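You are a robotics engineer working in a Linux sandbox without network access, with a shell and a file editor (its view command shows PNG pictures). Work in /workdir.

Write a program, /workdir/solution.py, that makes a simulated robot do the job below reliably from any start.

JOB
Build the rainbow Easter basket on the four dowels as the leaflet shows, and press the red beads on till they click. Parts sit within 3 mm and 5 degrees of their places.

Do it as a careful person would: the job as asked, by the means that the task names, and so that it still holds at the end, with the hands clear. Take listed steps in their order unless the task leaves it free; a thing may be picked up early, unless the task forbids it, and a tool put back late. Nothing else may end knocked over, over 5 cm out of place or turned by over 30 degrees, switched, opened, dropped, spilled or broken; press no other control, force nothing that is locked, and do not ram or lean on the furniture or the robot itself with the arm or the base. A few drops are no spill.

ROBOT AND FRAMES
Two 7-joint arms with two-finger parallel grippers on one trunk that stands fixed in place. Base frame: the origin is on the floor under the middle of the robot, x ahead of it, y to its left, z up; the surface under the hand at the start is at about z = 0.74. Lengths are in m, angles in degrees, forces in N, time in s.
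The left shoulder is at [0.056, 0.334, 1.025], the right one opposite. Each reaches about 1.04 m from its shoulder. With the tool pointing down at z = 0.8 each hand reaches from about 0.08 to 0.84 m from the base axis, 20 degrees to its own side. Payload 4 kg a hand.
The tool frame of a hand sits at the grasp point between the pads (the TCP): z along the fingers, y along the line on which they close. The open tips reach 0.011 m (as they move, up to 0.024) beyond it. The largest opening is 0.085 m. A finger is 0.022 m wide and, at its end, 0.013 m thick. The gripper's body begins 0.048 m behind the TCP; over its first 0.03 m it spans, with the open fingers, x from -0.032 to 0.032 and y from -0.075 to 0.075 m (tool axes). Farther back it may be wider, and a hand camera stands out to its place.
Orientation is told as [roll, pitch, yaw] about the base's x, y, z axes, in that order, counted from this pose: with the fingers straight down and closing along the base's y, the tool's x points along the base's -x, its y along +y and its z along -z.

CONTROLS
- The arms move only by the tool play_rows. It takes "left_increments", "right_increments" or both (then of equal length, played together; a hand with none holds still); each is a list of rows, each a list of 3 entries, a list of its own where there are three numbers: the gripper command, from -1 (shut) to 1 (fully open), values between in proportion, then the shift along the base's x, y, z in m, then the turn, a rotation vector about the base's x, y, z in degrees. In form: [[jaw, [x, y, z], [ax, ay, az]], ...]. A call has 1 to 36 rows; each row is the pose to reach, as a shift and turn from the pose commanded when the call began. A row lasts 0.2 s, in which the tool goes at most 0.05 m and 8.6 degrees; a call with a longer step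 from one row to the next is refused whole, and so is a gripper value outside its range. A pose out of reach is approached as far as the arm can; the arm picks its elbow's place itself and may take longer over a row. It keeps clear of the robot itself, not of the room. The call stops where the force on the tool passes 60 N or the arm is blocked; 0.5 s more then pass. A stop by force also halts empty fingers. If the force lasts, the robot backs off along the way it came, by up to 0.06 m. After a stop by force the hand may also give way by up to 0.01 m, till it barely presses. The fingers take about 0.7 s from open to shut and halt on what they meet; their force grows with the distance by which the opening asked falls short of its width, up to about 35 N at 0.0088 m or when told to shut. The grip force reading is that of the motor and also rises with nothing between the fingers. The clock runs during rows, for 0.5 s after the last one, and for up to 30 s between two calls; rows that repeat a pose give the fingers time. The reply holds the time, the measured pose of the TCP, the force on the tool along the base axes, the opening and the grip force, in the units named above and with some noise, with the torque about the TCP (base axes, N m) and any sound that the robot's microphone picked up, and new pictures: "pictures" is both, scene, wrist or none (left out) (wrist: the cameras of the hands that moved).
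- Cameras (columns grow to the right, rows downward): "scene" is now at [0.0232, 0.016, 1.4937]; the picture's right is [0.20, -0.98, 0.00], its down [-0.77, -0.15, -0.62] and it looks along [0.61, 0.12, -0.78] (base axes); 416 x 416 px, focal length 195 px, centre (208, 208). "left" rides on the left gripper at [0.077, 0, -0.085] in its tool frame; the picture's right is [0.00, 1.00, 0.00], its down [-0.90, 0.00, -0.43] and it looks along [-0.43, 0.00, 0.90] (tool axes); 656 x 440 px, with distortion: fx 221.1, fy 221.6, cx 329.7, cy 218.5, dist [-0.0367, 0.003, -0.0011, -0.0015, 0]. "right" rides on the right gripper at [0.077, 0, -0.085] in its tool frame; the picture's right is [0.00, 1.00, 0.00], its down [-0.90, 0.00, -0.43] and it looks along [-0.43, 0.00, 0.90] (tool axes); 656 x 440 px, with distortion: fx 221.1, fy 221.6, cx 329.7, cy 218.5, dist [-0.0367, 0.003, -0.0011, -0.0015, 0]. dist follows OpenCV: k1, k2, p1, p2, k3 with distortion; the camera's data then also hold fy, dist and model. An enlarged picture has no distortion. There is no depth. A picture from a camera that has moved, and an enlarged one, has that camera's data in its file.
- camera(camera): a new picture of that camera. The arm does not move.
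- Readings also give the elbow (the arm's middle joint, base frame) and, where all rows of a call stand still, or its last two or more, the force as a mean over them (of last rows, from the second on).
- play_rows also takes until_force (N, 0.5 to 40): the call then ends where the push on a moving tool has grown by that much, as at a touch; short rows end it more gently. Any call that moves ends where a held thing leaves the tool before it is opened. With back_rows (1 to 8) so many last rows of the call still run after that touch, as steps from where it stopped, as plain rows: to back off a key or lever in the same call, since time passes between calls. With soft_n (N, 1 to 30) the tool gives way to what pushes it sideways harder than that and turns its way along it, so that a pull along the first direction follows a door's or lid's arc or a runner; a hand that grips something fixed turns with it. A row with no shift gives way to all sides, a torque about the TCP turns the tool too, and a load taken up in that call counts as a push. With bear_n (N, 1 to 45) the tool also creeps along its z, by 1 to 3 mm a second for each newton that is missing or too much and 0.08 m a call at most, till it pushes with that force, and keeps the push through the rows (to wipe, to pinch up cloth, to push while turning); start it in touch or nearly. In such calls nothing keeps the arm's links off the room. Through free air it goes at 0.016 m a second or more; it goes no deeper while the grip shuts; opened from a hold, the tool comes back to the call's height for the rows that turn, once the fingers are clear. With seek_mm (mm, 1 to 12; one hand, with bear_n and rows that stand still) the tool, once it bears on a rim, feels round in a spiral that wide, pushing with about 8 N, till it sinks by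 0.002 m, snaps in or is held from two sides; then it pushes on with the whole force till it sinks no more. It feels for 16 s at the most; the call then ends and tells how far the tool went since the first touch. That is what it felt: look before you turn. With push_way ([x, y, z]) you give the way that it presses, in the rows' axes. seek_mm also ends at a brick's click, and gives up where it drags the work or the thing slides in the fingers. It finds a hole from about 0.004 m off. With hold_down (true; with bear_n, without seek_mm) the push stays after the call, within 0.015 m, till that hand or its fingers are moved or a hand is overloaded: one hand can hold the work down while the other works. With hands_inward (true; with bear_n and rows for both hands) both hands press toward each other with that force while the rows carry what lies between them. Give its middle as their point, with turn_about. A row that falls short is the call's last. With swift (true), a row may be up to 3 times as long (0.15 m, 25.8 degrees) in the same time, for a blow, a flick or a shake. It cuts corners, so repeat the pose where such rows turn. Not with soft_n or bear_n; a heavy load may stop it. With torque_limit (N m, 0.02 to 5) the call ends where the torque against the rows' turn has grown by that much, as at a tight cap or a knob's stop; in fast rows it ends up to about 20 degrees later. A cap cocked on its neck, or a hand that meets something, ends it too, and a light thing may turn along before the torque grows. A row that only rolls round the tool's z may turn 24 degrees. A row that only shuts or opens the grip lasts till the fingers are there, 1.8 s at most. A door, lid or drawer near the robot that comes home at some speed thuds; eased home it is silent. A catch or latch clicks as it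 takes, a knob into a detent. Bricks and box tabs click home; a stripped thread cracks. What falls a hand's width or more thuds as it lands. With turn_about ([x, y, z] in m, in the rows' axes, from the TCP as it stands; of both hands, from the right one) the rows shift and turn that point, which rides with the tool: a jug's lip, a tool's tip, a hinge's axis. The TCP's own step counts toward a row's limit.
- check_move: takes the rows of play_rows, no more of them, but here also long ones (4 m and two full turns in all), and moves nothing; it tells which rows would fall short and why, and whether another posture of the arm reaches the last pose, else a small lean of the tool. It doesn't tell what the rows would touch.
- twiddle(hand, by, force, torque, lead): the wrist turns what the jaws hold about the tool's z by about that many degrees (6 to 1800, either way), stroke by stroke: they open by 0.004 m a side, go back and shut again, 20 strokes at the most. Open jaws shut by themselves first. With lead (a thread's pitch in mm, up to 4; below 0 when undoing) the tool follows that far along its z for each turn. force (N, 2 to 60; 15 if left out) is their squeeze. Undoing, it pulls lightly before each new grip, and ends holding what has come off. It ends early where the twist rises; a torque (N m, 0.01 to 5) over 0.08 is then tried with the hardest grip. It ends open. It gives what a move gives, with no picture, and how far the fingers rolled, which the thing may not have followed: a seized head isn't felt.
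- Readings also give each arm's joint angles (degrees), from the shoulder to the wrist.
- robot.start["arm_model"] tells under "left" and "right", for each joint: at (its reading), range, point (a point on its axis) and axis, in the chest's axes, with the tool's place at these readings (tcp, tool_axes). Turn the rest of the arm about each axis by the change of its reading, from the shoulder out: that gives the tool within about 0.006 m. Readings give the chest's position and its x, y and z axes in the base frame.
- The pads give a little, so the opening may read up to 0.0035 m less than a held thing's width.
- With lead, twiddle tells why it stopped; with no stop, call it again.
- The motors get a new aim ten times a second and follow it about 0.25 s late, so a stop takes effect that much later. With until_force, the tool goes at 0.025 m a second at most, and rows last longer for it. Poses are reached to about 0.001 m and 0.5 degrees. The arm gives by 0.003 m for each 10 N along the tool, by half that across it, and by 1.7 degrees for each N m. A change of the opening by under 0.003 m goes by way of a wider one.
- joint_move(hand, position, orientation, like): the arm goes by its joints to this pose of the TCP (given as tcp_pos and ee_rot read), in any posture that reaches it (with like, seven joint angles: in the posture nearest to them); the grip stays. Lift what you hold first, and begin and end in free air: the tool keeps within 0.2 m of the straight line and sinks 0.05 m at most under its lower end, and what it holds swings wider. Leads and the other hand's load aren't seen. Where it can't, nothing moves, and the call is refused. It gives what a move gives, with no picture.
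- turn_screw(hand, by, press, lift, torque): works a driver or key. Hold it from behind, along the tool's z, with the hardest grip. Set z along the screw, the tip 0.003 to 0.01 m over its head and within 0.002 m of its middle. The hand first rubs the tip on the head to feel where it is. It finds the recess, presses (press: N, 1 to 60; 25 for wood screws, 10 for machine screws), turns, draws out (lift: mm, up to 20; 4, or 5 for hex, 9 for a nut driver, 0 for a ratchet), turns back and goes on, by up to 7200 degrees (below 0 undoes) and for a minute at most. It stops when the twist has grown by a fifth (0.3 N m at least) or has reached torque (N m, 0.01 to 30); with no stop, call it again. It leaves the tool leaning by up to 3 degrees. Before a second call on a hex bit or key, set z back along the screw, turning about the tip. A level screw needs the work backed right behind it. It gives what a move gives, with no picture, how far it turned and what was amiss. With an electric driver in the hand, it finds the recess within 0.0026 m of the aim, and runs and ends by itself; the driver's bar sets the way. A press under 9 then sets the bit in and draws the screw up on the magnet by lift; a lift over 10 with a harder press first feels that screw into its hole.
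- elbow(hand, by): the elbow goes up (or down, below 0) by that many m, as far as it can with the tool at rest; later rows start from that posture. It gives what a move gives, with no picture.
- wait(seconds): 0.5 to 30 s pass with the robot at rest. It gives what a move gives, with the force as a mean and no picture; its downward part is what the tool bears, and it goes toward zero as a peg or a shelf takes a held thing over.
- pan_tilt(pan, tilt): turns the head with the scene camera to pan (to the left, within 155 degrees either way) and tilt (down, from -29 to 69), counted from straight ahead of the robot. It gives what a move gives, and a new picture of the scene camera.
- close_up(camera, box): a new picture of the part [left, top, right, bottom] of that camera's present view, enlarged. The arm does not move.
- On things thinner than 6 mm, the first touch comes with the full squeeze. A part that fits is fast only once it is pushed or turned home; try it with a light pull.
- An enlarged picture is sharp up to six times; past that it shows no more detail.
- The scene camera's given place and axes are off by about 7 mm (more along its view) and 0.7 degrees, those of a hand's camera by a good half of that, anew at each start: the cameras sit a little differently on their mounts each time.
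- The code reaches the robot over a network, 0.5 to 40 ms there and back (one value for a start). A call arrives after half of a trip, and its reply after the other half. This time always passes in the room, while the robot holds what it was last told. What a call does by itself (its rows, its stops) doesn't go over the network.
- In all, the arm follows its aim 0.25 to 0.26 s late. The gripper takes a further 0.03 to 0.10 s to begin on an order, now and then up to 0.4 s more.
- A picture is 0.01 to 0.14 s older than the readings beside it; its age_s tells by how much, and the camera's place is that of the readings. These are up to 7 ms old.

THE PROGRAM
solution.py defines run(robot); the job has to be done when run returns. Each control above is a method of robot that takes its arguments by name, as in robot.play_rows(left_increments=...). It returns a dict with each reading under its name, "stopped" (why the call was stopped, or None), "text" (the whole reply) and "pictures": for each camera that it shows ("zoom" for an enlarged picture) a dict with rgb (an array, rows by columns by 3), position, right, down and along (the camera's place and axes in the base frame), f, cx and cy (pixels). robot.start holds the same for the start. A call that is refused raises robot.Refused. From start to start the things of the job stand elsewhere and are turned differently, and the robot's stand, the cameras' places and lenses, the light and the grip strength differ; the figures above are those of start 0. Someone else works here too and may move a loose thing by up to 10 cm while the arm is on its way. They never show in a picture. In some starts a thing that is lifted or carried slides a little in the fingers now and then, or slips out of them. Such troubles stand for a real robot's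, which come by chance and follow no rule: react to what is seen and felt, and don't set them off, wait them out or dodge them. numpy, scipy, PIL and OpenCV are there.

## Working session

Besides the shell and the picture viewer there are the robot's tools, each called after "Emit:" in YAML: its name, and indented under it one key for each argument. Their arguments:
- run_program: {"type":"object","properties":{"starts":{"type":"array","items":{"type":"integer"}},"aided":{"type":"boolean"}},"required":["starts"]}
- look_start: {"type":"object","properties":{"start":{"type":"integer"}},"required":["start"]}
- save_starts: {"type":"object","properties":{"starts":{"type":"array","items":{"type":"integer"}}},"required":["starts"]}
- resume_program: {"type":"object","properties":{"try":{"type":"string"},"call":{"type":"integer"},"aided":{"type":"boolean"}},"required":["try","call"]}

Start 0 reads:
time_s: 0.0
left_tcp_pos: [0.4739, 0.3349, 1.0969]
left_ee_rot: [0.0, -0.1, 0.0]
left_wrist_force: [0.4, 0.8, 0.2]
left_wrist_torque: [-0.03, -0.03, -0.02]
left_gripper_width: 0.0851
left_finger_force: 0.1
left_joint angles: [-45.8, 31.0, -77.6, 79.6, 30.2, 92.6, 151.7]
left_elbow: [0.1997, 0.4907, 1.3886]
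right_tcp_pos: [0.4522, -0.0832, 1.0735]
right_ee_rot: [0.0, 0.0, 0.0]
right_wrist_force: [0.9, 0.2, -0.5]
right_wrist_torque: [0.01, -0.02, -0.01]
right_gripper_width: 0.0852
right_finger_force: 0.0
right_joint angles: [20.1, 22.3, -18.5, 74.8, 6.9, 84.0, 142.0]
right_elbow: [0.2089, -0.2826, 1.4159]
chest position: [0.0, -0.0, 1.0247]
chest axes: [[1.0, 0.0, 0.0], [0.0, 1.0, 0.0], [0.0, 0.0, 1.0]]
head pan, tilt: [11.4, 51.3]
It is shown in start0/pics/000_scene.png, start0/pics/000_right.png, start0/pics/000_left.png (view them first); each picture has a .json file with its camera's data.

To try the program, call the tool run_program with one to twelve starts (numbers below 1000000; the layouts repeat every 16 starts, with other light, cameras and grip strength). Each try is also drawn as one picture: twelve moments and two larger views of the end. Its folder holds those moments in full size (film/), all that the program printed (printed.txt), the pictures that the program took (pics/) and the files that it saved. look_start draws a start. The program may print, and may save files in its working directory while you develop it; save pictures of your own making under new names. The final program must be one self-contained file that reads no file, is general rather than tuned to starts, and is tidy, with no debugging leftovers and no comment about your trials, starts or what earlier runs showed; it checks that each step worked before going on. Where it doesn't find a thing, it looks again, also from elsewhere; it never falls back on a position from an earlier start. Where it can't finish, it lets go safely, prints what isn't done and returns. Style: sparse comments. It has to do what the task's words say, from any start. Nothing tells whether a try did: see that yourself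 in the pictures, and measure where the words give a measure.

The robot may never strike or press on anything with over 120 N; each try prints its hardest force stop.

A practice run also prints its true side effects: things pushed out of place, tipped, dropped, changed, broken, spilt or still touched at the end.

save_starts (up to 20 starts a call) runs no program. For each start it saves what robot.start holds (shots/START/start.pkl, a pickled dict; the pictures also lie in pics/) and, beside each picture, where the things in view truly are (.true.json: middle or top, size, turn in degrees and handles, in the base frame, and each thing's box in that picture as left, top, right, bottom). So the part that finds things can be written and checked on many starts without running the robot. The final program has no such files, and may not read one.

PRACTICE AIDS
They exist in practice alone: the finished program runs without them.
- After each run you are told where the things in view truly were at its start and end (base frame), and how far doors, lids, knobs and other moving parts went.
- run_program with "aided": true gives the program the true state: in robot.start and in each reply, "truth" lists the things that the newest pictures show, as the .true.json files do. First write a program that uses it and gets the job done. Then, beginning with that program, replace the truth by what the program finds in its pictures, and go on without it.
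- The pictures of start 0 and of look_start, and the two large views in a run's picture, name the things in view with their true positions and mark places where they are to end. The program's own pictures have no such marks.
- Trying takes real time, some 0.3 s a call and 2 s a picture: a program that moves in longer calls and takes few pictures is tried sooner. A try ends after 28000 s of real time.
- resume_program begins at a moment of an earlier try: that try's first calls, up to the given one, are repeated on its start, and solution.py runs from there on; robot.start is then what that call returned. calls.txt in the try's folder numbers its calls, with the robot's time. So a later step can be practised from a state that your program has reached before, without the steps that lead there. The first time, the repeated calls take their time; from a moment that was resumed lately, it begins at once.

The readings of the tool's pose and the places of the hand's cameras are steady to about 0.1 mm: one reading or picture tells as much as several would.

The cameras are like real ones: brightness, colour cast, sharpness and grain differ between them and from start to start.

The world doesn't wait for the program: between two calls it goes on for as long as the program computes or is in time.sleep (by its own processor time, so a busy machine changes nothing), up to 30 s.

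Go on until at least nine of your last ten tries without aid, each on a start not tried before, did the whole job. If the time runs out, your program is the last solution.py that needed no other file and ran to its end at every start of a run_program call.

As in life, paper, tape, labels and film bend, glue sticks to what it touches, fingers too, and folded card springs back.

```bash
cd /workdir; ls -laR . | head -50; cat start0/pics/*.json
```

```text
.:
total 16
drwxr-xr-x  4 agent agent 4096 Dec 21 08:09 .
drwxr-xr-x 22 root  root  4096 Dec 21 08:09 ..
drwxr-xr-x  2 agent agent 4096 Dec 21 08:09 pics
drwxr-xr-x  3 agent agent 4096 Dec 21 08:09 start0

./pics:
total 8
drwxr-xr-x 2 agent agent 4096 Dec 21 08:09 .
drwxr-xr-x 4 agent agent 4096 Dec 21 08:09 ..

./start0:
total 12
drwxr-xr-x 3 agent agent 4096 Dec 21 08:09 .
drwxr-xr-x 4 agent agent 4096 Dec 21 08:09 ..
drwxr-xr-x 2 agent agent 4096 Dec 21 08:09 pics

./start0/pics:
total 1024
drwxr-xr-x 2 agent agent   4096 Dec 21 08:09 .
drwxr-xr-x 3 agent agent   4096 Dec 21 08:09 ..
-rw-r--r-- 1 agent agent    268 Jan  1  1970 000_left.json
-rw-r--r-- 1 agent agent 382803 Jan  1  1970 000_left.png
-rw-r--r-- 1 agent agent    274 Jan  1  1970 000_right.json
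-rw-r--r-- 1 agent agent 390856 Jan  1  1970 000_right.png
-rw-r--r-- 1 agent agent    196 Jan  1  1970 000_scene.json
-rw-r--r-- 1 agent agent 247963 Jan  1  1970 000_scene.png
{"position": [0.3969, 0.335, 1.1808], "right": [-0.0014, 1.0, 0.0005], "down": [0.9024, 0.001, 0.431], "along": [0.431, 0.001, -0.9024], "f": 221.1, "cx": 329.7, "cy": 218.5, "fy": 221.6, "dist": [-0.0367, 0.003, -0.0011, -0.0015, 0], "model": "radial", "age_s": 0.03}{"position": [0.3754, -0.0829, 1.158], "right": [-0.0009, 1.0, 0.0005], "down": [0.9028, 0.0006, 0.4302], "along": [0.4302, 0.0008, -0.9028], "f": 221.1, "cx": 329.7, "cy": 218.5, "fy": 221.6, "dist": [-0.0367, 0.003, -0.0011, -0.0015, 0], "model": "radial", "age_s": 0.032}{"position": [0.0232, 0.016, 1.4937], "right": [0.1976, -0.9803, 0.0], "down": [-0.7654, -0.1543, -0.6248], "along": [0.6124, 0.1234, -0.7808], "f": 194.8, "cx": 208.0, "cy": 208.0, "age_s": 0.02}
```

View /workdir/start0/pics/000_scene.png

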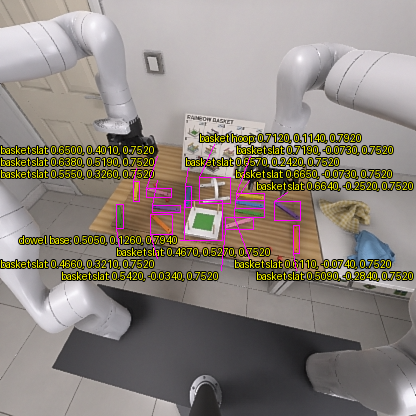

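View /workdir/start0/pics/000_right.png

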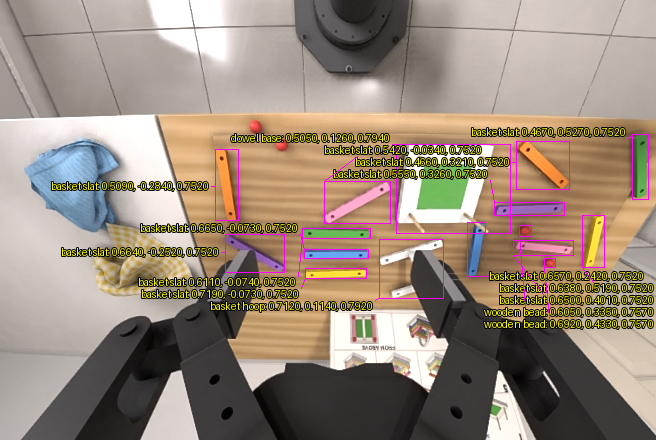

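View /workdir/start0/pics/000_left.png

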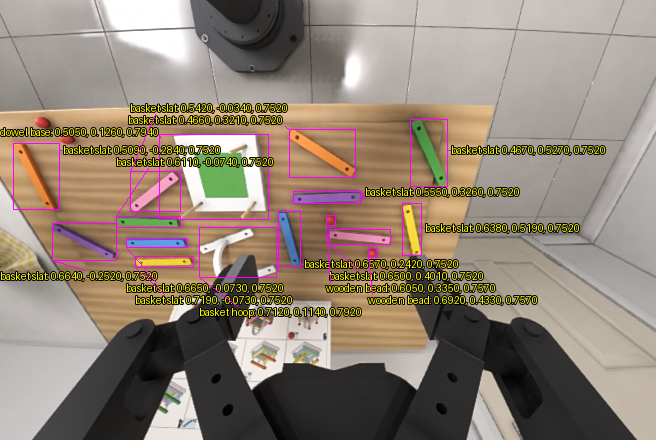

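Emit:
save_starts:
  starts: [0,1,2,3,4,5,6,7,8,9,10,11,12,13,14,15]

```text
shots/0: start.pkl, pics/000_scene.true.json, pics/000_right.true.json, pics/000_left.true.json
shots/1: start.pkl, pics/000_scene.true.json, pics/000_right.true.json, pics/000_left.true.json
shots/2: start.pkl, pics/000_scene.true.json, pics/000_right.true.json, pics/000_left.true.json
shots/3: start.pkl, pics/000_scene.true.json, pics/000_right.true.json, pics/000_left.true.json
shots/4: start.pkl, pics/000_scene.true.json, pics/000_right.true.json, pics/000_left.true.json
shots/5: start.pkl, pics/000_scene.true.json, pics/000_right.true.json, pics/000_left.true.json
shots/6: start.pkl, pics/000_scene.true.json, pics/000_right.true.json, pics/000_left.true.json
shots/7: start.pkl, pics/000_scene.true.json, pics/000_right.true.json, pics/000_left.true.json
shots/8: start.pkl, pics/000_scene.true.json, pics/000_right.true.json, pics/000_left.true.json
shots/9: start.pkl, pics/000_scene.true.json, pics/000_right.true.json, pics/000_left.true.json
shots/10: start.pkl, pics/000_scene.true.json, pics/000_right.true.json, pics/000_left.true.json
shots/11: start.pkl, pics/000_scene.true.json, pics/000_right.true.json, pics/000_left.true.json
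shots/12: start.pkl, pics/000_scene.true.json, pics/000_right.true.json, pics/000_left.true.json
shots/13: start.pkl, pics/000_scene.true.json, pics/000_right.true.json, pics/000_left.true.json
shots/14: start.pkl, pics/000_scene.true.json, pics/000_right.true.json, pics/000_left.true.json
shots/15: start.pkl, pics/000_scene.true.json, pics/000_right.true.json, pics/000_left.true.json
```

```bash
cd /workdir; nproc; free -g; python3 -c "import sys,numpy,scipy,cv2,PIL; print(sys.version, numpy.__version__, scipy.__version__, cv2.__version__, PIL.__version__)"; pip list 2>/dev/null | head -50
```

```text
2
               total        used        free      shared  buff/cache   available
Mem:               3           0           3           0           0           3
Swap:              0           0           0
3.13.15 (main, Aug  5 2026, 12:25:43) [GCC 15.3.0] 2.3.5 1.16.1 4.12.0 12.3.0
```

```bash
cd /workdir; cat > lay.py <<'E'
import json,pickle,numpy as np,cv2
for s in range(16):
    d=pickle.load(open(f'shots/{s}/start.pkl','rb'))
    th={}
    for c in ['scene','left','right']:
        for t in json.load(open(f'shots/{s}/pics/000_{c}.true.json'))['things']:
            th[(t['name'],tuple(t['centre']))]=t
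    print('start',s,d['left_tcp_pos'],d['right_tcp_pos'],d['left_ee_rot'],d['right_ee_rot'],d['head pan, tilt'],d['chest position'])
    for k,t in sorted(th.items()):
        print('   ',t['name'],t['centre'],t['size'],t['yaw'],t['tilt'],t['foot_top_z'],{a:b for a,b in t.items() if a not in('name','centre','size','yaw','tilt','foot_top_z','box')})
ims=[]
for s in range(16):
    d=pickle.load(open(f'shots/{s}/start.pkl','rb'))
    ims.append(d['pictures']['scene']['rgb'][...,::-1])
cv2.imwrite('m_scene.png',np.vstack([np.hstack(ims[i*4:i*4+4]) for i in range(4)]))
E
python3 lay.py > lay.txt; head -60 lay.txt; grep -E "start|dowel|hoop" lay.txt
```

```text
start 0 [0.4739, 0.3349, 1.0969] [0.4522, -0.0832, 1.0735] [0.0, -0.1, 0.0] [0.0, 0.0, 0.0] [11.4, 51.3] [0.0, -0.0, 1.0247]
    basket hoop [0.712, 0.114, 0.792] [0.14, 0.128, 0.089] -69.0 0 [0.748, 0.837] {}
    basket slat [0.466, 0.321, 0.752] [0.14, 0.018, 0.009] 58.0 0 [0.748, 0.757] {}
    basket slat [0.467, 0.527, 0.752] [0.14, 0.018, 0.009] -147.0 0 [0.748, 0.757] {}
    basket slat [0.509, -0.284, 0.752] [0.14, 0.018, 0.009] -3.0 0 [0.748, 0.757] {}
    basket slat [0.542, -0.034, 0.752] [0.14, 0.018, 0.009] -59.0 0 [0.748, 0.757] {}
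    basket slat [0.555, 0.326, 0.752] [0.14, 0.018, 0.009] -88.0 0 [0.748, 0.757] {}
    basket slat [0.611, -0.074, 0.752] [0.14, 0.018, 0.009] -92.0 0 [0.748, 0.757] {}
    basket slat [0.638, 0.519, 0.752] [0.14, 0.018, 0.009] 19.0 0 [0.748, 0.757] {}
    basket slat [0.65, 0.401, 0.752] [0.14, 0.018, 0.009] -97.0 0 [0.748, 0.757] {}
    basket slat [0.657, 0.242, 0.752] [0.14, 0.018, 0.009] -171.0 0 [0.748, 0.757] {}
    basket slat [0.664, -0.252, 0.752] [0.14, 0.018, 0.009] 53.0 0 [0.748, 0.757] {}
    basket slat [0.665, -0.073, 0.752] [0.14, 0.018, 0.009] -90.0 0 [0.748, 0.757] {}
    basket slat [0.719, -0.073, 0.752] [0.14, 0.018, 0.009] -88.0 0 [0.748, 0.757] {}
    dowel base [0.505, 0.126, 0.794] [0.15, 0.15, 0.091] -90.0 0 [0.748, 0.839] {}
    wooden bead [0.605, 0.335, 0.757] [0.021, 0.021, 0.018] -150.0 0 [0.748, 0.766] {}
    wooden bead [0.692, 0.433, 0.757] [0.021, 0.021, 0.018] 69.0 0 [0.748, 0.766] {}
start 1 [0.4807, 0.2533, 1.0427] [0.4446, -0.1175, 1.0503] [0.0, 0.0, 0.1] [0.0, 0.0, 0.0] [10.5, 56.6] [0.0, 0.0002, 1.0247]
    basket hoop [0.625, 0.075, 0.792] [0.14, 0.128, 0.089] -90.0 0 [0.748, 0.837] {}
    basket slat [0.348, -0.085, 0.749] [0.14, 0.018, 0.009] 88.0 90 [0.74, 0.758] {}
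    basket slat [0.404, 0.251, 0.752] [0.14, 0.018, 0.009] -81.0 0 [0.748, 0.757] {}
    basket slat [0.407, 0.465, 0.752] [0.14, 0.018, 0.009] -125.0 0 [0.748, 0.757] {}
    basket slat [0.433, -0.195, 0.752] [0.14, 0.018, 0.009] 10.0 0 [0.748, 0.757] {}
    basket slat [0.449, 0.275, 0.752] [0.14, 0.018, 0.009] -90.0 0 [0.748, 0.757] {}
    basket slat [0.488, 0.254, 0.752] [0.14, 0.018, 0.009] 89.0 0 [0.748, 0.757] {}
    basket slat [0.542, -0.325, 0.752] [0.14, 0.018, 0.009] -6.0 0 [0.748, 0.757] {}
    basket slat [0.557, -0.125, 0.752] [0.14, 0.018, 0.009] -92.0 0 [0.748, 0.757] {}
    basket slat [0.557, 0.275, 0.752] [0.14, 0.018, 0.009] -92.0 0 [0.748, 0.757] {}
    basket slat [0.666, 0.299, 0.752] [0.14, 0.018, 0.009] -84.0 0 [0.748, 0.757] {}
    basket slat [0.692, -0.097, 0.752] [0.14, 0.018, 0.009] 77.0 0 [0.748, 0.757] {}
    basket slat [0.735, 0.069, 0.744] [0.14, 0.018, 0.009] 94.0 0 [0.74, 0.749] {}
    dowel base [0.452, 0.075, 0.794] [0.15, 0.15, 0.091] -90.0 0 [0.748, 0.839] {}
    wooden bead [0.546, 0.476, 0.757] [0.021, 0.021, 0.018] 89.0 0 [0.748, 0.766] {}
    wooden bead [0.716, 0.207, 0.749] [0.021, 0.021, 0.018] -16.0 0 [0.74, 0.758] {}
start 2 [0.4531, 0.3005, 1.0279] [0.4284, -0.1673, 1.0697] [0.0, -0.1, 0.1] [0.0, 0.0, 0.0] [6.0, 60.7] [0.0001, -0.0001, 1.0247]
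    basket hoop [0.483, 0.038, 0.792] [0.14, 0.128, 0.089] -4.0 0 [0.748, 0.837] {}
    basket slat [0.195, 0.306, 0.744] [0.14, 0.018, 0.009] 92.0 0 [0.74, 0.749] {}
    basket slat [0.245, -0.125, 0.752] [0.14, 0.018, 0.009] -92.0 0 [0.748, 0.757] {}
    basket slat [0.286, 0.395, 0.752] [0.14, 0.018, 0.009] -128.0 0 [0.748, 0.757] {}
    basket slat [0.299, -0.125, 0.752] [0.14, 0.018, 0.009] -90.0 0 [0.748, 0.757] {}
    basket slat [0.366, -0.223, 0.752] [0.14, 0.018, 0.009] 74.0 0 [0.748, 0.757] {}
    basket slat [0.407, 0.308, 0.752] [0.14, 0.018, 0.009] -78.0 0 [0.748, 0.757] {}
    basket slat [0.408, 0.449, 0.752] [0.14, 0.018, 0.009] -135.0 0 [0.748, 0.757] {}
    basket slat [0.422, -0.263, 0.752] [0.14, 0.018, 0.009] -91.0 0 [0.748, 0.757] {}
    basket slat [0.498, 0.334, 0.752] [0.14, 0.018, 0.009] 84.0 0 [0.748, 0.757] {}
    basket slat [0.564, -0.212, 0.751] [0.14, 0.018, 0.009] 34.0 6 [0.74, 0.762] {}
    basket slat [0.564, 0.298, 0.744] [0.14, 0.018, 0.009] -89.0 0 [0.74, 0.749] {}
    basket slat [0.581, -0.005, 0.744] [0.14, 0.018, 0.009] -88.0 0 [0.74, 0.749] {}
    dowel base [0.302, 0.075, 0.794] [0.15, 0.15, 0.091] -90.0 0 [0.748, 0.839] {}
    wooden bead [0.304, 0.297, 0.757] [0.021, 0.021, 0.018] -49.0 0 [0.748, 0.766] {}
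    wooden bead [0.441, 0.17, 0.757] [0.021, 0.021, 0.018] 171.0 0 [0.748, 0.766] {}
start 3 [0.4609, 0.2868, 1.0934] [0.4358, -0.1465, 1.0958] [0.1, 0.0, 0.0] [0.0, 0.0, 0.0] [9.5, 59.2] [0.0001, -0.0001, 1.0247]
    basket hoop [0.57, 0.048, 0.792] [0.14, 0.128, 0.089] -177.0 0 [0.748, 0.837] {}
    basket slat [0.292, -0.232, 0.752] [0.14, 0.018, 0.009] 79.0 0 [0.748, 0.757] {}
    basket slat [0.294, 0.226, 0.752] [0.14, 0.018, 0.009] 91.0 0 [0.748, 0.757] {}
    basket slat [0.36, 0.432, 0.752] [0.14, 0.018, 0.009] 138.0 0 [0.748, 0.757] {}
    basket slat [0.362, -0.138, 0.752] [0.14, 0.018, 0.009] -90.0 0 [0.748, 0.757] {}
    basket slat [0.364, 0.262, 0.752] [0.14, 0.018, 0.009] -90.0 0 [0.748, 0.757] {}
    basket slat [0.409, -0.324, 0.752] [0.14, 0.018, 0.009] 4.0 0 [0.748, 0.757] {}
    basket slat [0.416, -0.139, 0.752] [0.14, 0.018, 0.009] -88.0 0 [0.748, 0.757] {}
start 0 [0.4739, 0.3349, 1.0969] [0.4522, -0.0832, 1.0735] [0.0, -0.1, 0.0] [0.0, 0.0, 0.0] [11.4, 51.3] [0.0, -0.0, 1.0247]
    basket hoop [0.712, 0.114, 0.792] [0.14, 0.128, 0.089] -69.0 0 [0.748, 0.837] {}
    dowel base [0.505, 0.126, 0.794] [0.15, 0.15, 0.091] -90.0 0 [0.748, 0.839] {}
start 1 [0.4807, 0.2533, 1.0427] [0.4446, -0.1175, 1.0503] [0.0, 0.0, 0.1] [0.0, 0.0, 0.0] [10.5, 56.6] [0.0, 0.0002, 1.0247]
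    basket hoop [0.625, 0.075, 0.792] [0.14, 0.128, 0.089] -90.0 0 [0.748, 0.837] {}
    dowel base [0.452, 0.075, 0.794] [0.15, 0.15, 0.091] -90.0 0 [0.748, 0.839] {}
start 2 [0.4531, 0.3005, 1.0279] [0.4284, -0.1673, 1.0697] [0.0, -0.1, 0.1] [0.0, 0.0, 0.0] [6.0, 60.7] [0.0001, -0.0001, 1.0247]
    basket hoop [0.483, 0.038, 0.792] [0.14, 0.128, 0.089] -4.0 0 [0.748, 0.837] {}
    dowel base [0.302, 0.075, 0.794] [0.15, 0.15, 0.091] -90.0 0 [0.748, 0.839] {}
start 3 [0.4609, 0.2868, 1.0934] [0.4358, -0.1465, 1.0958] [0.1, 0.0, 0.0] [0.0, 0.0, 0.0] [9.5, 59.2] [0.0001, -0.0001, 1.0247]
    basket hoop [0.57, 0.048, 0.792] [0.14, 0.128, 0.089] -177.0 0 [0.748, 0.837] {}
    dowel base [0.348, 0.039, 0.794] [0.15, 0.15, 0.091] -164.0 0 [0.748, 0.839] {}
start 4 [0.528, 0.3185, 1.0327] [0.5055, -0.1999, 1.013] [0.0, 0.0, 0.0] [0.0, 0.0, 0.0] [4.5, 51.1] [-0.0001, 0.0001, 1.0247]
    basket hoop [0.624, 0.103, 0.792] [0.14, 0.128, 0.089] 105.0 0 [0.748, 0.837] {}
    dowel base [0.425, 0.062, 0.794] [0.15, 0.15, 0.091] 82.0 0 [0.748, 0.839] {}
start 5 [0.4975, 0.2188, 1.0322] [0.4486, -0.0995, 1.0627] [0.0, 0.0, 0.0] [0.0, 0.0, 0.0] [9.5, 62.1] [0.0001, 0.0, 1.0249]
    basket hoop [0.575, 0.125, 0.792] [0.14, 0.128, 0.089] -90.0 0 [0.748, 0.837] {}
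    dowel base [0.402, 0.125, 0.794] [0.15, 0.15, 0.091] -90.0 0 [0.748, 0.839] {}
start 6 [0.497, 0.4829, 1.0453] [0.4533, -0.0773, 1.0841] [0.0, 0.0, 0.0] [0.0, 0.0, 0.0] [14.6, 55.4] [-0.0002, -0.0001, 1.0248]
    basket hoop [0.625, 0.175, 0.792] [0.14, 0.128, 0.089] -90.0 0 [0.748, 0.837] {}
    dowel base [0.417, 0.206, 0.794] [0.15, 0.15, 0.091] -173.0 0 [0.748, 0.839] {}
start 7 [0.4603, 0.4661, 1.0838] [0.3761, 0.0014, 1.0631] [0.0, 0.0, 0.0] [0.0, 0.0, 0.0] [15.5, 57.2] [-0.0, -0.0, 1.0247]
    basket hoop [0.575, 0.175, 0.792] [0.14, 0.128, 0.089] -90.0 0 [0.748, 0.837] {}
    dowel base [0.381, 0.2, 0.794] [0.15, 0.15, 0.091] 80.0 0 [0.748, 0.839] {}
start 8 [0.4878, 0.2395, 1.0453] [0.4332, -0.1539, 1.0643] [0.0, 0.0, 0.0] [0.0, 0.0, 0.0] [-0.1, 45.8] [0.0003, 0.0001, 1.0249]
    basket hoop [0.713, 0.048, 0.792] [0.14, 0.128, 0.089] 86.0 0 [0.748, 0.837] {}
    dowel base [0.498, -0.03, 0.794] [0.15, 0.15, 0.091] -87.0 0 [0.748, 0.839] {}
start 9 [0.4118, 0.2043, 1.0947] [0.5108, -0.1851, 1.0007] [0.0, 0.0, 0.0] [0.0, 0.0, 0.0] [0.7, 55.4] [-0.0, 0.0001, 1.0248]
    basket hoop [0.577, 0.109, 0.792] [0.14, 0.128, 0.089] -174.0 0 [0.748, 0.837] {}
    dowel base [0.35, 0.071, 0.794] [0.15, 0.15, 0.091] -91.0 0 [0.748, 0.839] {}
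start 10 [0.4699, 0.4151, 1.0373] [0.4523, -0.0822, 1.0603] [0.0, -0.1, 0.0] [0.0, 0.0, 0.0] [13.7, 57.0] [-0.0, 0.0001, 1.0248]
    basket hoop [0.619, 0.146, 0.792] [0.14, 0.128, 0.089] 70.0 0 [0.748, 0.837] {}
    dowel base [0.411, 0.105, 0.794] [0.15, 0.15, 0.091] 95.0 0 [0.748, 0.839] {}
start 11 [0.4963, 0.2213, 1.0008] [0.4365, -0.1446, 1.0519] [0.0, 0.0, 0.0] [0.0, 0.0, 0.0] [5.3, 51.3] [0.0, 0.0001, 1.0248]
    basket hoop [0.537, 0.058, 0.792] [0.14, 0.128, 0.089] -46.0 0 [0.748, 0.837] {}
    dowel base [0.352, 0.075, 0.794] [0.15, 0.15, 0.091] -90.0 0 [0.748, 0.839] {}
start 12 [0.5454, 0.3656, 1.0301] [0.4503, -0.0932, 1.064] [0.0, 0.0, 0.0] [0.1, -0.1, 0.0] [8.0, 48.6] [0.0001, -0.0001, 1.025]
    basket hoop [0.719, 0.092, 0.792] [0.14, 0.128, 0.089] -159.0 0 [0.748, 0.837] {}
    dowel base [0.528, 0.06, 0.794] [0.15, 0.15, 0.091] 174.0 0 [0.748, 0.839] {}
start 13 [0.4823, 0.2502, 1.0287] [0.5306, -0.118, 1.0285] [0.0, 0.0, 0.0] [0.0, -0.1, 0.0] [11.4, 62.5] [0.0, -0.0001, 1.0247]
    basket hoop [0.618, 0.095, 0.789] [0.14, 0.128, 0.089] -97.0 4 [0.74, 0.838] {}
    dowel base [0.367, 0.045, 0.794] [0.15, 0.15, 0.091] -173.0 0 [0.748, 0.839] {}
start 14 [0.4948, 0.2249, 1.0096] [0.4374, -0.1418, 1.0576] [0.0, 0.0, 0.1] [0.1, -0.1, 0.0] [3.4, 56.2] [0.0, 0.0001, 1.0248]
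    basket hoop [0.553, 0.059, 0.792] [0.14, 0.128, 0.089] -168.0 0 [0.748, 0.837] {}
    dowel base [0.367, 0.018, 0.794] [0.15, 0.15, 0.091] -90.0 0 [0.748, 0.839] {}
start 15 [0.4704, 0.4051, 1.0499] [0.3725, -0.0527, 1.037] [0.0, -0.1, 0.0] [0.0, -0.1, 0.1] [16.3, 46.9] [-0.0001, 0.0, 1.0247]
    basket hoop [0.591, 0.169, 0.792] [0.14, 0.128, 0.089] -91.0 0 [0.748, 0.837] {}
    dowel base [0.418, 0.174, 0.794] [0.15, 0.15, 0.091] -91.0 0 [0.748, 0.839] {}
```

View /workdir/m_scene.png

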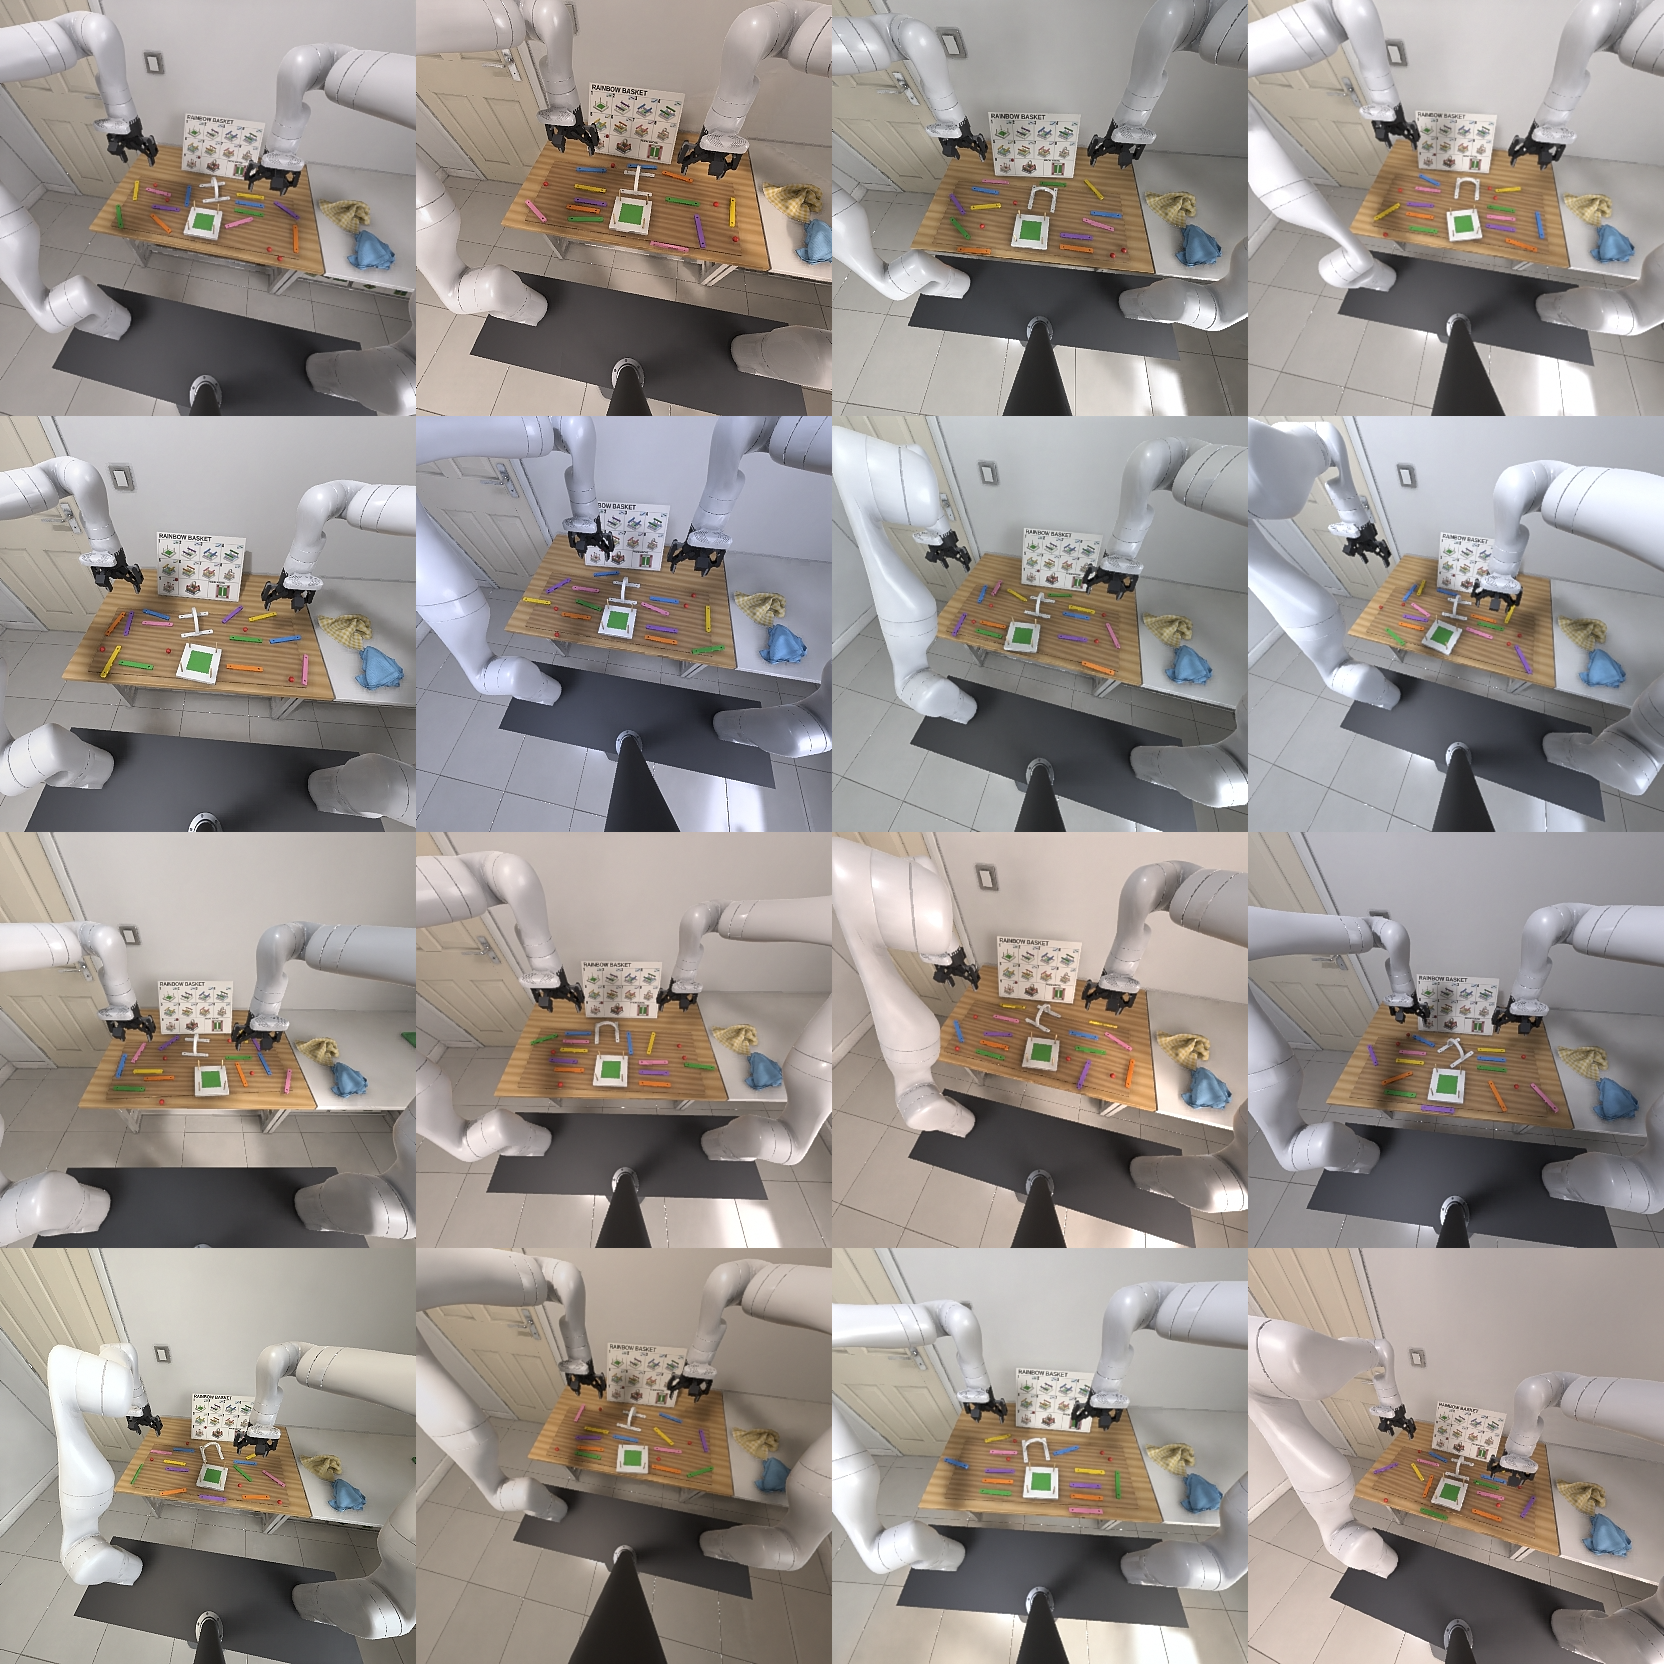

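```bash
cd /workdir; awk '/^start/{print $1,$2} !/^start/ && !/ 0 \[0.748/{print}' lay.txt; grep -E "start|bead" lay.txt | cut -c1-90; cut -d' ' -f5,6 lay.txt | sort | uniq -c | sort -rn | head -5
cat > solution.py <<'E'
import numpy as np
def run(robot):
    robot.close_up(camera='scene', box=[175,105,275,205])
    robot.close_up(camera='scene', box=[180,108,230,158])
    robot.close_up(camera='scene', box=[220,115,270,165])
    r=robot.joint_move(hand='left', position=[0.62,0.15,1.02], orientation=[0,-35,0])
    print(r['text'])
    r=robot.camera(camera='left')
    print(r['text'])
    r=robot.close_up(camera='left', box=[200,50,460,310])
    print(r['text'], {k:(v.shape if k=='rgb' else v) for k,v in r['pictures']['zoom'].items()})
E
```

```text
start 0
start 1
    basket slat [0.348, -0.085, 0.749] [0.14, 0.018, 0.009] 88.0 90 [0.74, 0.758] {}
    basket slat [0.735, 0.069, 0.744] [0.14, 0.018, 0.009] 94.0 0 [0.74, 0.749] {}
    wooden bead [0.716, 0.207, 0.749] [0.021, 0.021, 0.018] -16.0 0 [0.74, 0.758] {}
start 2
    basket slat [0.195, 0.306, 0.744] [0.14, 0.018, 0.009] 92.0 0 [0.74, 0.749] {}
    basket slat [0.564, -0.212, 0.751] [0.14, 0.018, 0.009] 34.0 6 [0.74, 0.762] {}
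    basket slat [0.564, 0.298, 0.744] [0.14, 0.018, 0.009] -89.0 0 [0.74, 0.749] {}
    basket slat [0.581, -0.005, 0.744] [0.14, 0.018, 0.009] -88.0 0 [0.74, 0.749] {}
start 3
    wooden bead [0.243, 0.398, 0.749] [0.021, 0.021, 0.018] 67.0 0 [0.74, 0.758] {}
start 4
    basket slat [0.434, -0.351, 0.751] [0.14, 0.018, 0.009] -16.0 14 [0.74, 0.762] {}
start 5
    basket slat [0.691, 0.246, 0.744] [0.14, 0.018, 0.009] -73.0 0 [0.74, 0.749] {}
    wooden bead [0.294, 0.384, 0.749] [0.021, 0.021, 0.018] -102.0 0 [0.74, 0.758] {}
start 6
    basket slat [0.353, -0.154, 0.75] [0.14, 0.018, 0.009] 85.0 22 [0.74, 0.76] {}
    basket slat [0.707, 0.46, 0.752] [0.14, 0.018, 0.009] -178.0 6 [0.74, 0.764] {}
    basket slat [0.744, 0.086, 0.744] [0.14, 0.018, 0.009] -78.0 0 [0.74, 0.749] {}
start 7
    basket slat [0.677, 0.431, 0.75] [0.14, 0.018, 0.009] -174.0 5 [0.74, 0.761] {}
    basket slat [0.686, 0.264, 0.744] [0.14, 0.018, 0.009] 85.0 0 [0.74, 0.749] {}
start 8
    basket slat [0.822, -0.225, 0.75] [0.14, 0.018, 0.009] 11.0 4 [0.74, 0.76] {}
    wooden bead [0.397, 0.184, 0.749] [0.021, 0.021, 0.018] 21.0 0 [0.74, 0.758] {}
start 9
start 10
    basket slat [0.655, -0.158, 0.749] [0.14, 0.018, 0.009] 89.0 36 [0.74, 0.758] {}
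    basket slat [0.662, 0.327, 0.751] [0.14, 0.018, 0.009] 97.0 20 [0.74, 0.762] {}
start 11
    basket slat [0.248, 0.103, 0.744] [0.14, 0.018, 0.009] -90.0 0 [0.74, 0.749] {}
    wooden bead [0.632, 0.333, 0.749] [0.021, 0.021, 0.018] -89.0 0 [0.74, 0.758] {}
start 12
    basket slat [0.404, 0.044, 0.749] [0.14, 0.018, 0.009] -90.0 36 [0.74, 0.758] {}
    basket slat [0.407, 0.256, 0.752] [0.14, 0.018, 0.009] -74.0 16 [0.74, 0.764] {}
    basket slat [0.495, 0.501, 0.749] [0.14, 0.018, 0.009] 0.0 39 [0.74, 0.758] {}
    wooden bead [0.786, 0.267, 0.749] [0.021, 0.021, 0.018] 72.0 0 [0.74, 0.758] {}
start 13
    basket hoop [0.618, 0.095, 0.789] [0.14, 0.128, 0.089] -97.0 4 [0.74, 0.838] {}
    basket slat [0.683, -0.126, 0.744] [0.14, 0.018, 0.009] -107.0 0 [0.74, 0.749] {}
    wooden bead [0.67, 0.299, 0.749] [0.021, 0.021, 0.018] -76.0 0 [0.74, 0.758] {}
start 14
    basket slat [0.254, -0.175, 0.744] [0.14, 0.018, 0.009] -90.0 0 [0.74, 0.749] {}
    basket slat [0.449, 0.442, 0.752] [0.14, 0.018, 0.009] 71.0 6 [0.74, 0.764] {}
    basket slat [0.619, 0.267, 0.752] [0.14, 0.018, 0.009] 114.0 11 [0.74, 0.763] {}
start 15
    basket slat [0.296, 0.22, 0.744] [0.14, 0.018, 0.009] -93.0 0 [0.74, 0.749] {}
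    basket slat [0.701, -0.083, 0.75] [0.14, 0.018, 0.009] 175.0 4 [0.74, 0.759] {}
    wooden bead [0.294, 0.478, 0.749] [0.021, 0.021, 0.018] -97.0 0 [0.74, 0.758] {}
start 0 [0.4739, 0.3349, 1.0969] [0.4522, -0.0832, 1.0735] [0.0, -0.1, 0.0] [0.0, 0.0, 0.0
    wooden bead [0.605, 0.335, 0.757] [0.021, 0.021, 0.018] -150.0 0 [0.748, 0.766] {}
    wooden bead [0.692, 0.433, 0.757] [0.021, 0.021, 0.018] 69.0 0 [0.748, 0.766] {}
start 1 [0.4807, 0.2533, 1.0427] [0.4446, -0.1175, 1.0503] [0.0, 0.0, 0.1] [0.0, 0.0, 0.0]
    wooden bead [0.546, 0.476, 0.757] [0.021, 0.021, 0.018] 89.0 0 [0.748, 0.766] {}
    wooden bead [0.716, 0.207, 0.749] [0.021, 0.021, 0.018] -16.0 0 [0.74, 0.758] {}
start 2 [0.4531, 0.3005, 1.0279] [0.4284, -0.1673, 1.0697] [0.0, -0.1, 0.1] [0.0, 0.0, 0.0
    wooden bead [0.304, 0.297, 0.757] [0.021, 0.021, 0.018] -49.0 0 [0.748, 0.766] {}
    wooden bead [0.441, 0.17, 0.757] [0.021, 0.021, 0.018] 171.0 0 [0.748, 0.766] {}
start 3 [0.4609, 0.2868, 1.0934] [0.4358, -0.1465, 1.0958] [0.1, 0.0, 0.0] [0.0, 0.0, 0.0]
    wooden bead [0.243, 0.398, 0.749] [0.021, 0.021, 0.018] 67.0 0 [0.74, 0.758] {}
    wooden bead [0.499, 0.41, 0.757] [0.021, 0.021, 0.018] -4.0 0 [0.748, 0.766] {}
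start 4 [0.528, 0.3185, 1.0327] [0.5055, -0.1999, 1.013] [0.0, 0.0, 0.0] [0.0, 0.0, 0.0] [
    wooden bead [0.457, 0.471, 0.757] [0.021, 0.021, 0.018] 180.0 0 [0.748, 0.766] {}
    wooden bead [0.47, 0.197, 0.757] [0.021, 0.021, 0.018] -25.0 0 [0.748, 0.766] {}
start 5 [0.4975, 0.2188, 1.0322] [0.4486, -0.0995, 1.0627] [0.0, 0.0, 0.0] [0.0, 0.0, 0.0]
    wooden bead [0.294, 0.384, 0.749] [0.021, 0.021, 0.018] -102.0 0 [0.74, 0.758] {}
    wooden bead [0.421, 0.432, 0.757] [0.021, 0.021, 0.018] -166.0 0 [0.748, 0.766] {}
start 6 [0.497, 0.4829, 1.0453] [0.4533, -0.0773, 1.0841] [0.0, 0.0, 0.0] [0.0, 0.0, 0.0] 
    wooden bead [0.441, 0.478, 0.757] [0.021, 0.021, 0.018] -140.0 0 [0.748, 0.766] {}
    wooden bead [0.564, 0.435, 0.757] [0.021, 0.021, 0.018] -41.0 0 [0.748, 0.766] {}
start 7 [0.4603, 0.4661, 1.0838] [0.3761, 0.0014, 1.0631] [0.0, 0.0, 0.0] [0.0, 0.0, 0.0] 
    wooden bead [0.471, 0.593, 0.757] [0.021, 0.021, 0.018] -89.0 0 [0.748, 0.766] {}
    wooden bead [0.523, 0.478, 0.757] [0.021, 0.021, 0.018] 178.0 0 [0.748, 0.766] {}
start 8 [0.4878, 0.2395, 1.0453] [0.4332, -0.1539, 1.0643] [0.0, 0.0, 0.0] [0.0, 0.0, 0.0]
    wooden bead [0.397, 0.184, 0.749] [0.021, 0.021, 0.018] 21.0 0 [0.74, 0.758] {}
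    wooden bead [0.628, 0.208, 0.757] [0.021, 0.021, 0.018] 64.0 0 [0.748, 0.766] {}
start 9 [0.4118, 0.2043, 1.0947] [0.5108, -0.1851, 1.0007] [0.0, 0.0, 0.0] [0.0, 0.0, 0.0]
    wooden bead [0.28, 0.296, 0.757] [0.021, 0.021, 0.018] -147.0 0 [0.748, 0.766] {}
    wooden bead [0.448, 0.372, 0.757] [0.021, 0.021, 0.018] 137.0 0 [0.748, 0.766] {}
start 10 [0.4699, 0.4151, 1.0373] [0.4523, -0.0822, 1.0603] [0.0, -0.1, 0.0] [0.0, 0.0, 0.
    wooden bead [0.345, 0.493, 0.757] [0.021, 0.021, 0.018] 0.0 0 [0.748, 0.766] {}
    wooden bead [0.542, 0.49, 0.757] [0.021, 0.021, 0.018] 23.0 0 [0.748, 0.766] {}
start 11 [0.4963, 0.2213, 1.0008] [0.4365, -0.1446, 1.0519] [0.0, 0.0, 0.0] [0.0, 0.0, 0.0
    wooden bead [0.559, 0.367, 0.757] [0.021, 0.021, 0.018] -37.0 0 [0.748, 0.766] {}
    wooden bead [0.632, 0.333, 0.749] [0.021, 0.021, 0.018] -89.0 0 [0.74, 0.758] {}
start 12 [0.5454, 0.3656, 1.0301] [0.4503, -0.0932, 1.064] [0.0, 0.0, 0.0] [0.1, -0.1, 0.0
    wooden bead [0.605, 0.453, 0.757] [0.021, 0.021, 0.018] -149.0 0 [0.748, 0.766] {}
    wooden bead [0.786, 0.267, 0.749] [0.021, 0.021, 0.018] 72.0 0 [0.74, 0.758] {}
start 13 [0.4823, 0.2502, 1.0287] [0.5306, -0.118, 1.0285] [0.0, 0.0, 0.0] [0.0, -0.1, 0.0
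    wooden bead [0.347, 0.444, 0.757] [0.021, 0.021, 0.018] 68.0 0 [0.748, 0.766] {}
    wooden bead [0.67, 0.299, 0.749] [0.021, 0.021, 0.018] -76.0 0 [0.74, 0.758] {}
start 14 [0.4948, 0.2249, 1.0096] [0.4374, -0.1418, 1.0576] [0.0, 0.0, 0.1] [0.1, -0.1, 0.
    wooden bead [0.486, 0.189, 0.757] [0.021, 0.021, 0.018] -40.0 0 [0.748, 0.766] {}
    wooden bead [0.602, 0.173, 0.757] [0.021, 0.021, 0.018] 144.0 0 [0.748, 0.766] {}
start 15 [0.4704, 0.4051, 1.0499] [0.3725, -0.0527, 1.037] [0.0, -0.1, 0.0] [0.0, -0.1, 0.
    wooden bead [0.294, 0.478, 0.749] [0.021, 0.021, 0.018] -97.0 0 [0.74, 0.758] {}
    wooden bead [0.655, 0.459, 0.757] [0.021, 0.021, 0.018] -134.0 0 [0.748, 0.766] {}
    192 basket slat
     32 wooden bead
     16 dowel base
     16 basket hoop
      1 1.0969] [0.4522,
```

Emit:
run_program:
  starts: [0]

```text
start 0: the program ran to its end; ended at 3 s after 6 calls; force stops 0; side effects: none; picture: runs/002_start0/film.png
truly, at the start (base frame, m): dowel base middle [0.505, 0.126, 0.794], turned -90.0 degrees; basket slat middle [0.664, -0.252, 0.752], turned 53.0 degrees; basket slat middle [0.555, 0.326, 0.752], turned -88.0 degrees; basket slat middle [0.665, -0.073, 0.752], turned -90.0 degrees; basket slat middle [0.657, 0.242, 0.752], turned -171.0 degrees; basket slat middle [0.467, 0.527, 0.752], turned -147.0 degrees; basket slat middle [0.611, -0.074, 0.752], turned -92.0 degrees; basket slat middle [0.638, 0.519, 0.752], turned 19.0 degrees; basket slat middle [0.719, -0.073, 0.752], turned -88.0 degrees; basket slat middle [0.509, -0.284, 0.752], turned -3.0 degrees; basket slat middle [0.466, 0.321, 0.752], turned 58.0 degrees; basket slat middle [0.542, -0.034, 0.752], turned -59.0 degrees; basket slat middle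 [0.65, 0.401, 0.752], turned -97.0 degrees; basket hoop middle [0.712, 0.114, 0.792], turned -69.0 degrees; wooden bead middle [0.605, 0.335, 0.757], turned -150.0 degrees; wooden bead middle [0.692, 0.433, 0.757], turned 69.0 degrees
truly, at the end (base frame, m): dowel base middle [0.505, 0.126, 0.794], turned -90.0 degrees; basket slat middle [0.664, -0.252, 0.752], turned 53.0 degrees; basket slat middle [0.555, 0.326, 0.752], turned -88.0 degrees; basket slat middle [0.665, -0.073, 0.752], turned -90.0 degrees; basket slat middle [0.657, 0.242, 0.752], turned -171.0 degrees; basket slat middle [0.467, 0.527, 0.752], turned -147.0 degrees; basket slat middle [0.611, -0.074, 0.752], turned -92.0 degrees; basket slat middle [0.638, 0.519, 0.752], turned 19.0 degrees; basket slat middle [0.719, -0.073, 0.752], turned -88.0 degrees; basket slat middle [0.509, -0.284, 0.752], turned -3.0 degrees; basket slat middle [0.466, 0.321, 0.752], turned 58.0 degrees; basket slat middle [0.542, -0.034, 0.752], turned -59.0 degrees; basket slat middle [0.65, 0.401, 0.752], turned -97.0 degrees; basket hoop middle [0.712, 0.114, 0.792], turned -69.0 degrees; wooden bead middle [0.605, 0.335, 0.757], turned -150.0 degrees; wooden bead middle [0.692, 0.433, 0.757], turned 69.0 degrees
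time_s: 3.5
left_tcp_pos: [0.6197, 0.1499, 1.0205]
left_ee_rot: [0.1, -34.9, -0.2]
left_wrist_force: [-0.2, -0.9, 0.3]
left_wrist_torque: [-0.05, 0.0, 0.02]
left_gripper_width: 0.0851
left_finger_force: 0.0
left_joint angles: [3.1, 23.3, -30.9, 96.6, 46.3, 39.8, 121.0]
left_elbow: [0.2216, 0.3268, 1.4157]
right_tcp_pos: [0.4522, -0.0833, 1.0735]
right_ee_rot: [0.0, 0.0, 0.0]
right_wrist_force: [0.1, -0.2, -0.1]
right_wrist_torque: [0.0, -0.01, 0.0]
right_gripper_width: 0.0852
right_finger_force: 0.0
right_joint angles: [20.1, 22.3, -18.5, 74.8, 6.9, 84.0, 142.0]
right_elbow: [0.2089, -0.2826, 1.4159]
chest position: [0.0, -0.0, 1.0247]
chest axes: [[1.0, 0.0, 0.0], [0.0, 1.0, 0.0], [0.0, 0.0, 1.0]]
head pan, tilt: [11.4, 51.3]
taken
1.66 times; it has an f, cx and cy of its own {'position': array([0.5082, 0.1502, 1.0452]), 'right': array([4.0e-04, 1.0e+00, 2.6e-03]), 'down': array([ 0.4944, -0.0024,  0.8692]), 'along': array([ 0.8692,  0.001 , -0.4944]), 'f': 367.2, 'cx': 326.3, 'cy': 288.4, 'age_s': 0.029, 'rgb': (444, 656, 3)}
```

```bash
cd /workdir; ls -R runs/002_start0; cat runs/002_start0/calls.txt
```

```text
runs/002_start0:
calls.txt
film
film.png
pics
printed.txt
solution.py

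runs/002_start0/film:
00_0s.png
01_0s.png
02_0s.png
03_0s.png
04_0s.png
05_0s.png
06_3s.png
07_3s.png
08_3s.png
09_3s.png
10_3s.png
11_3s.png

runs/002_start0/pics:
000_left.json
000_left.png
000_right.json
000_right.png
000_scene.json
000_scene.png
001_zoom.json
001_zoom.png
002_zoom.json
002_zoom.png
003_zoom.json
003_zoom.png
005_left.json
005_left.png
006_zoom.json
006_zoom.png
1 0.1 s close_up
2 0.1 s close_up
3 0.1 s close_up
4 3.5 s joint_move
5 3.5 s camera
6 3.5 s close_up
```

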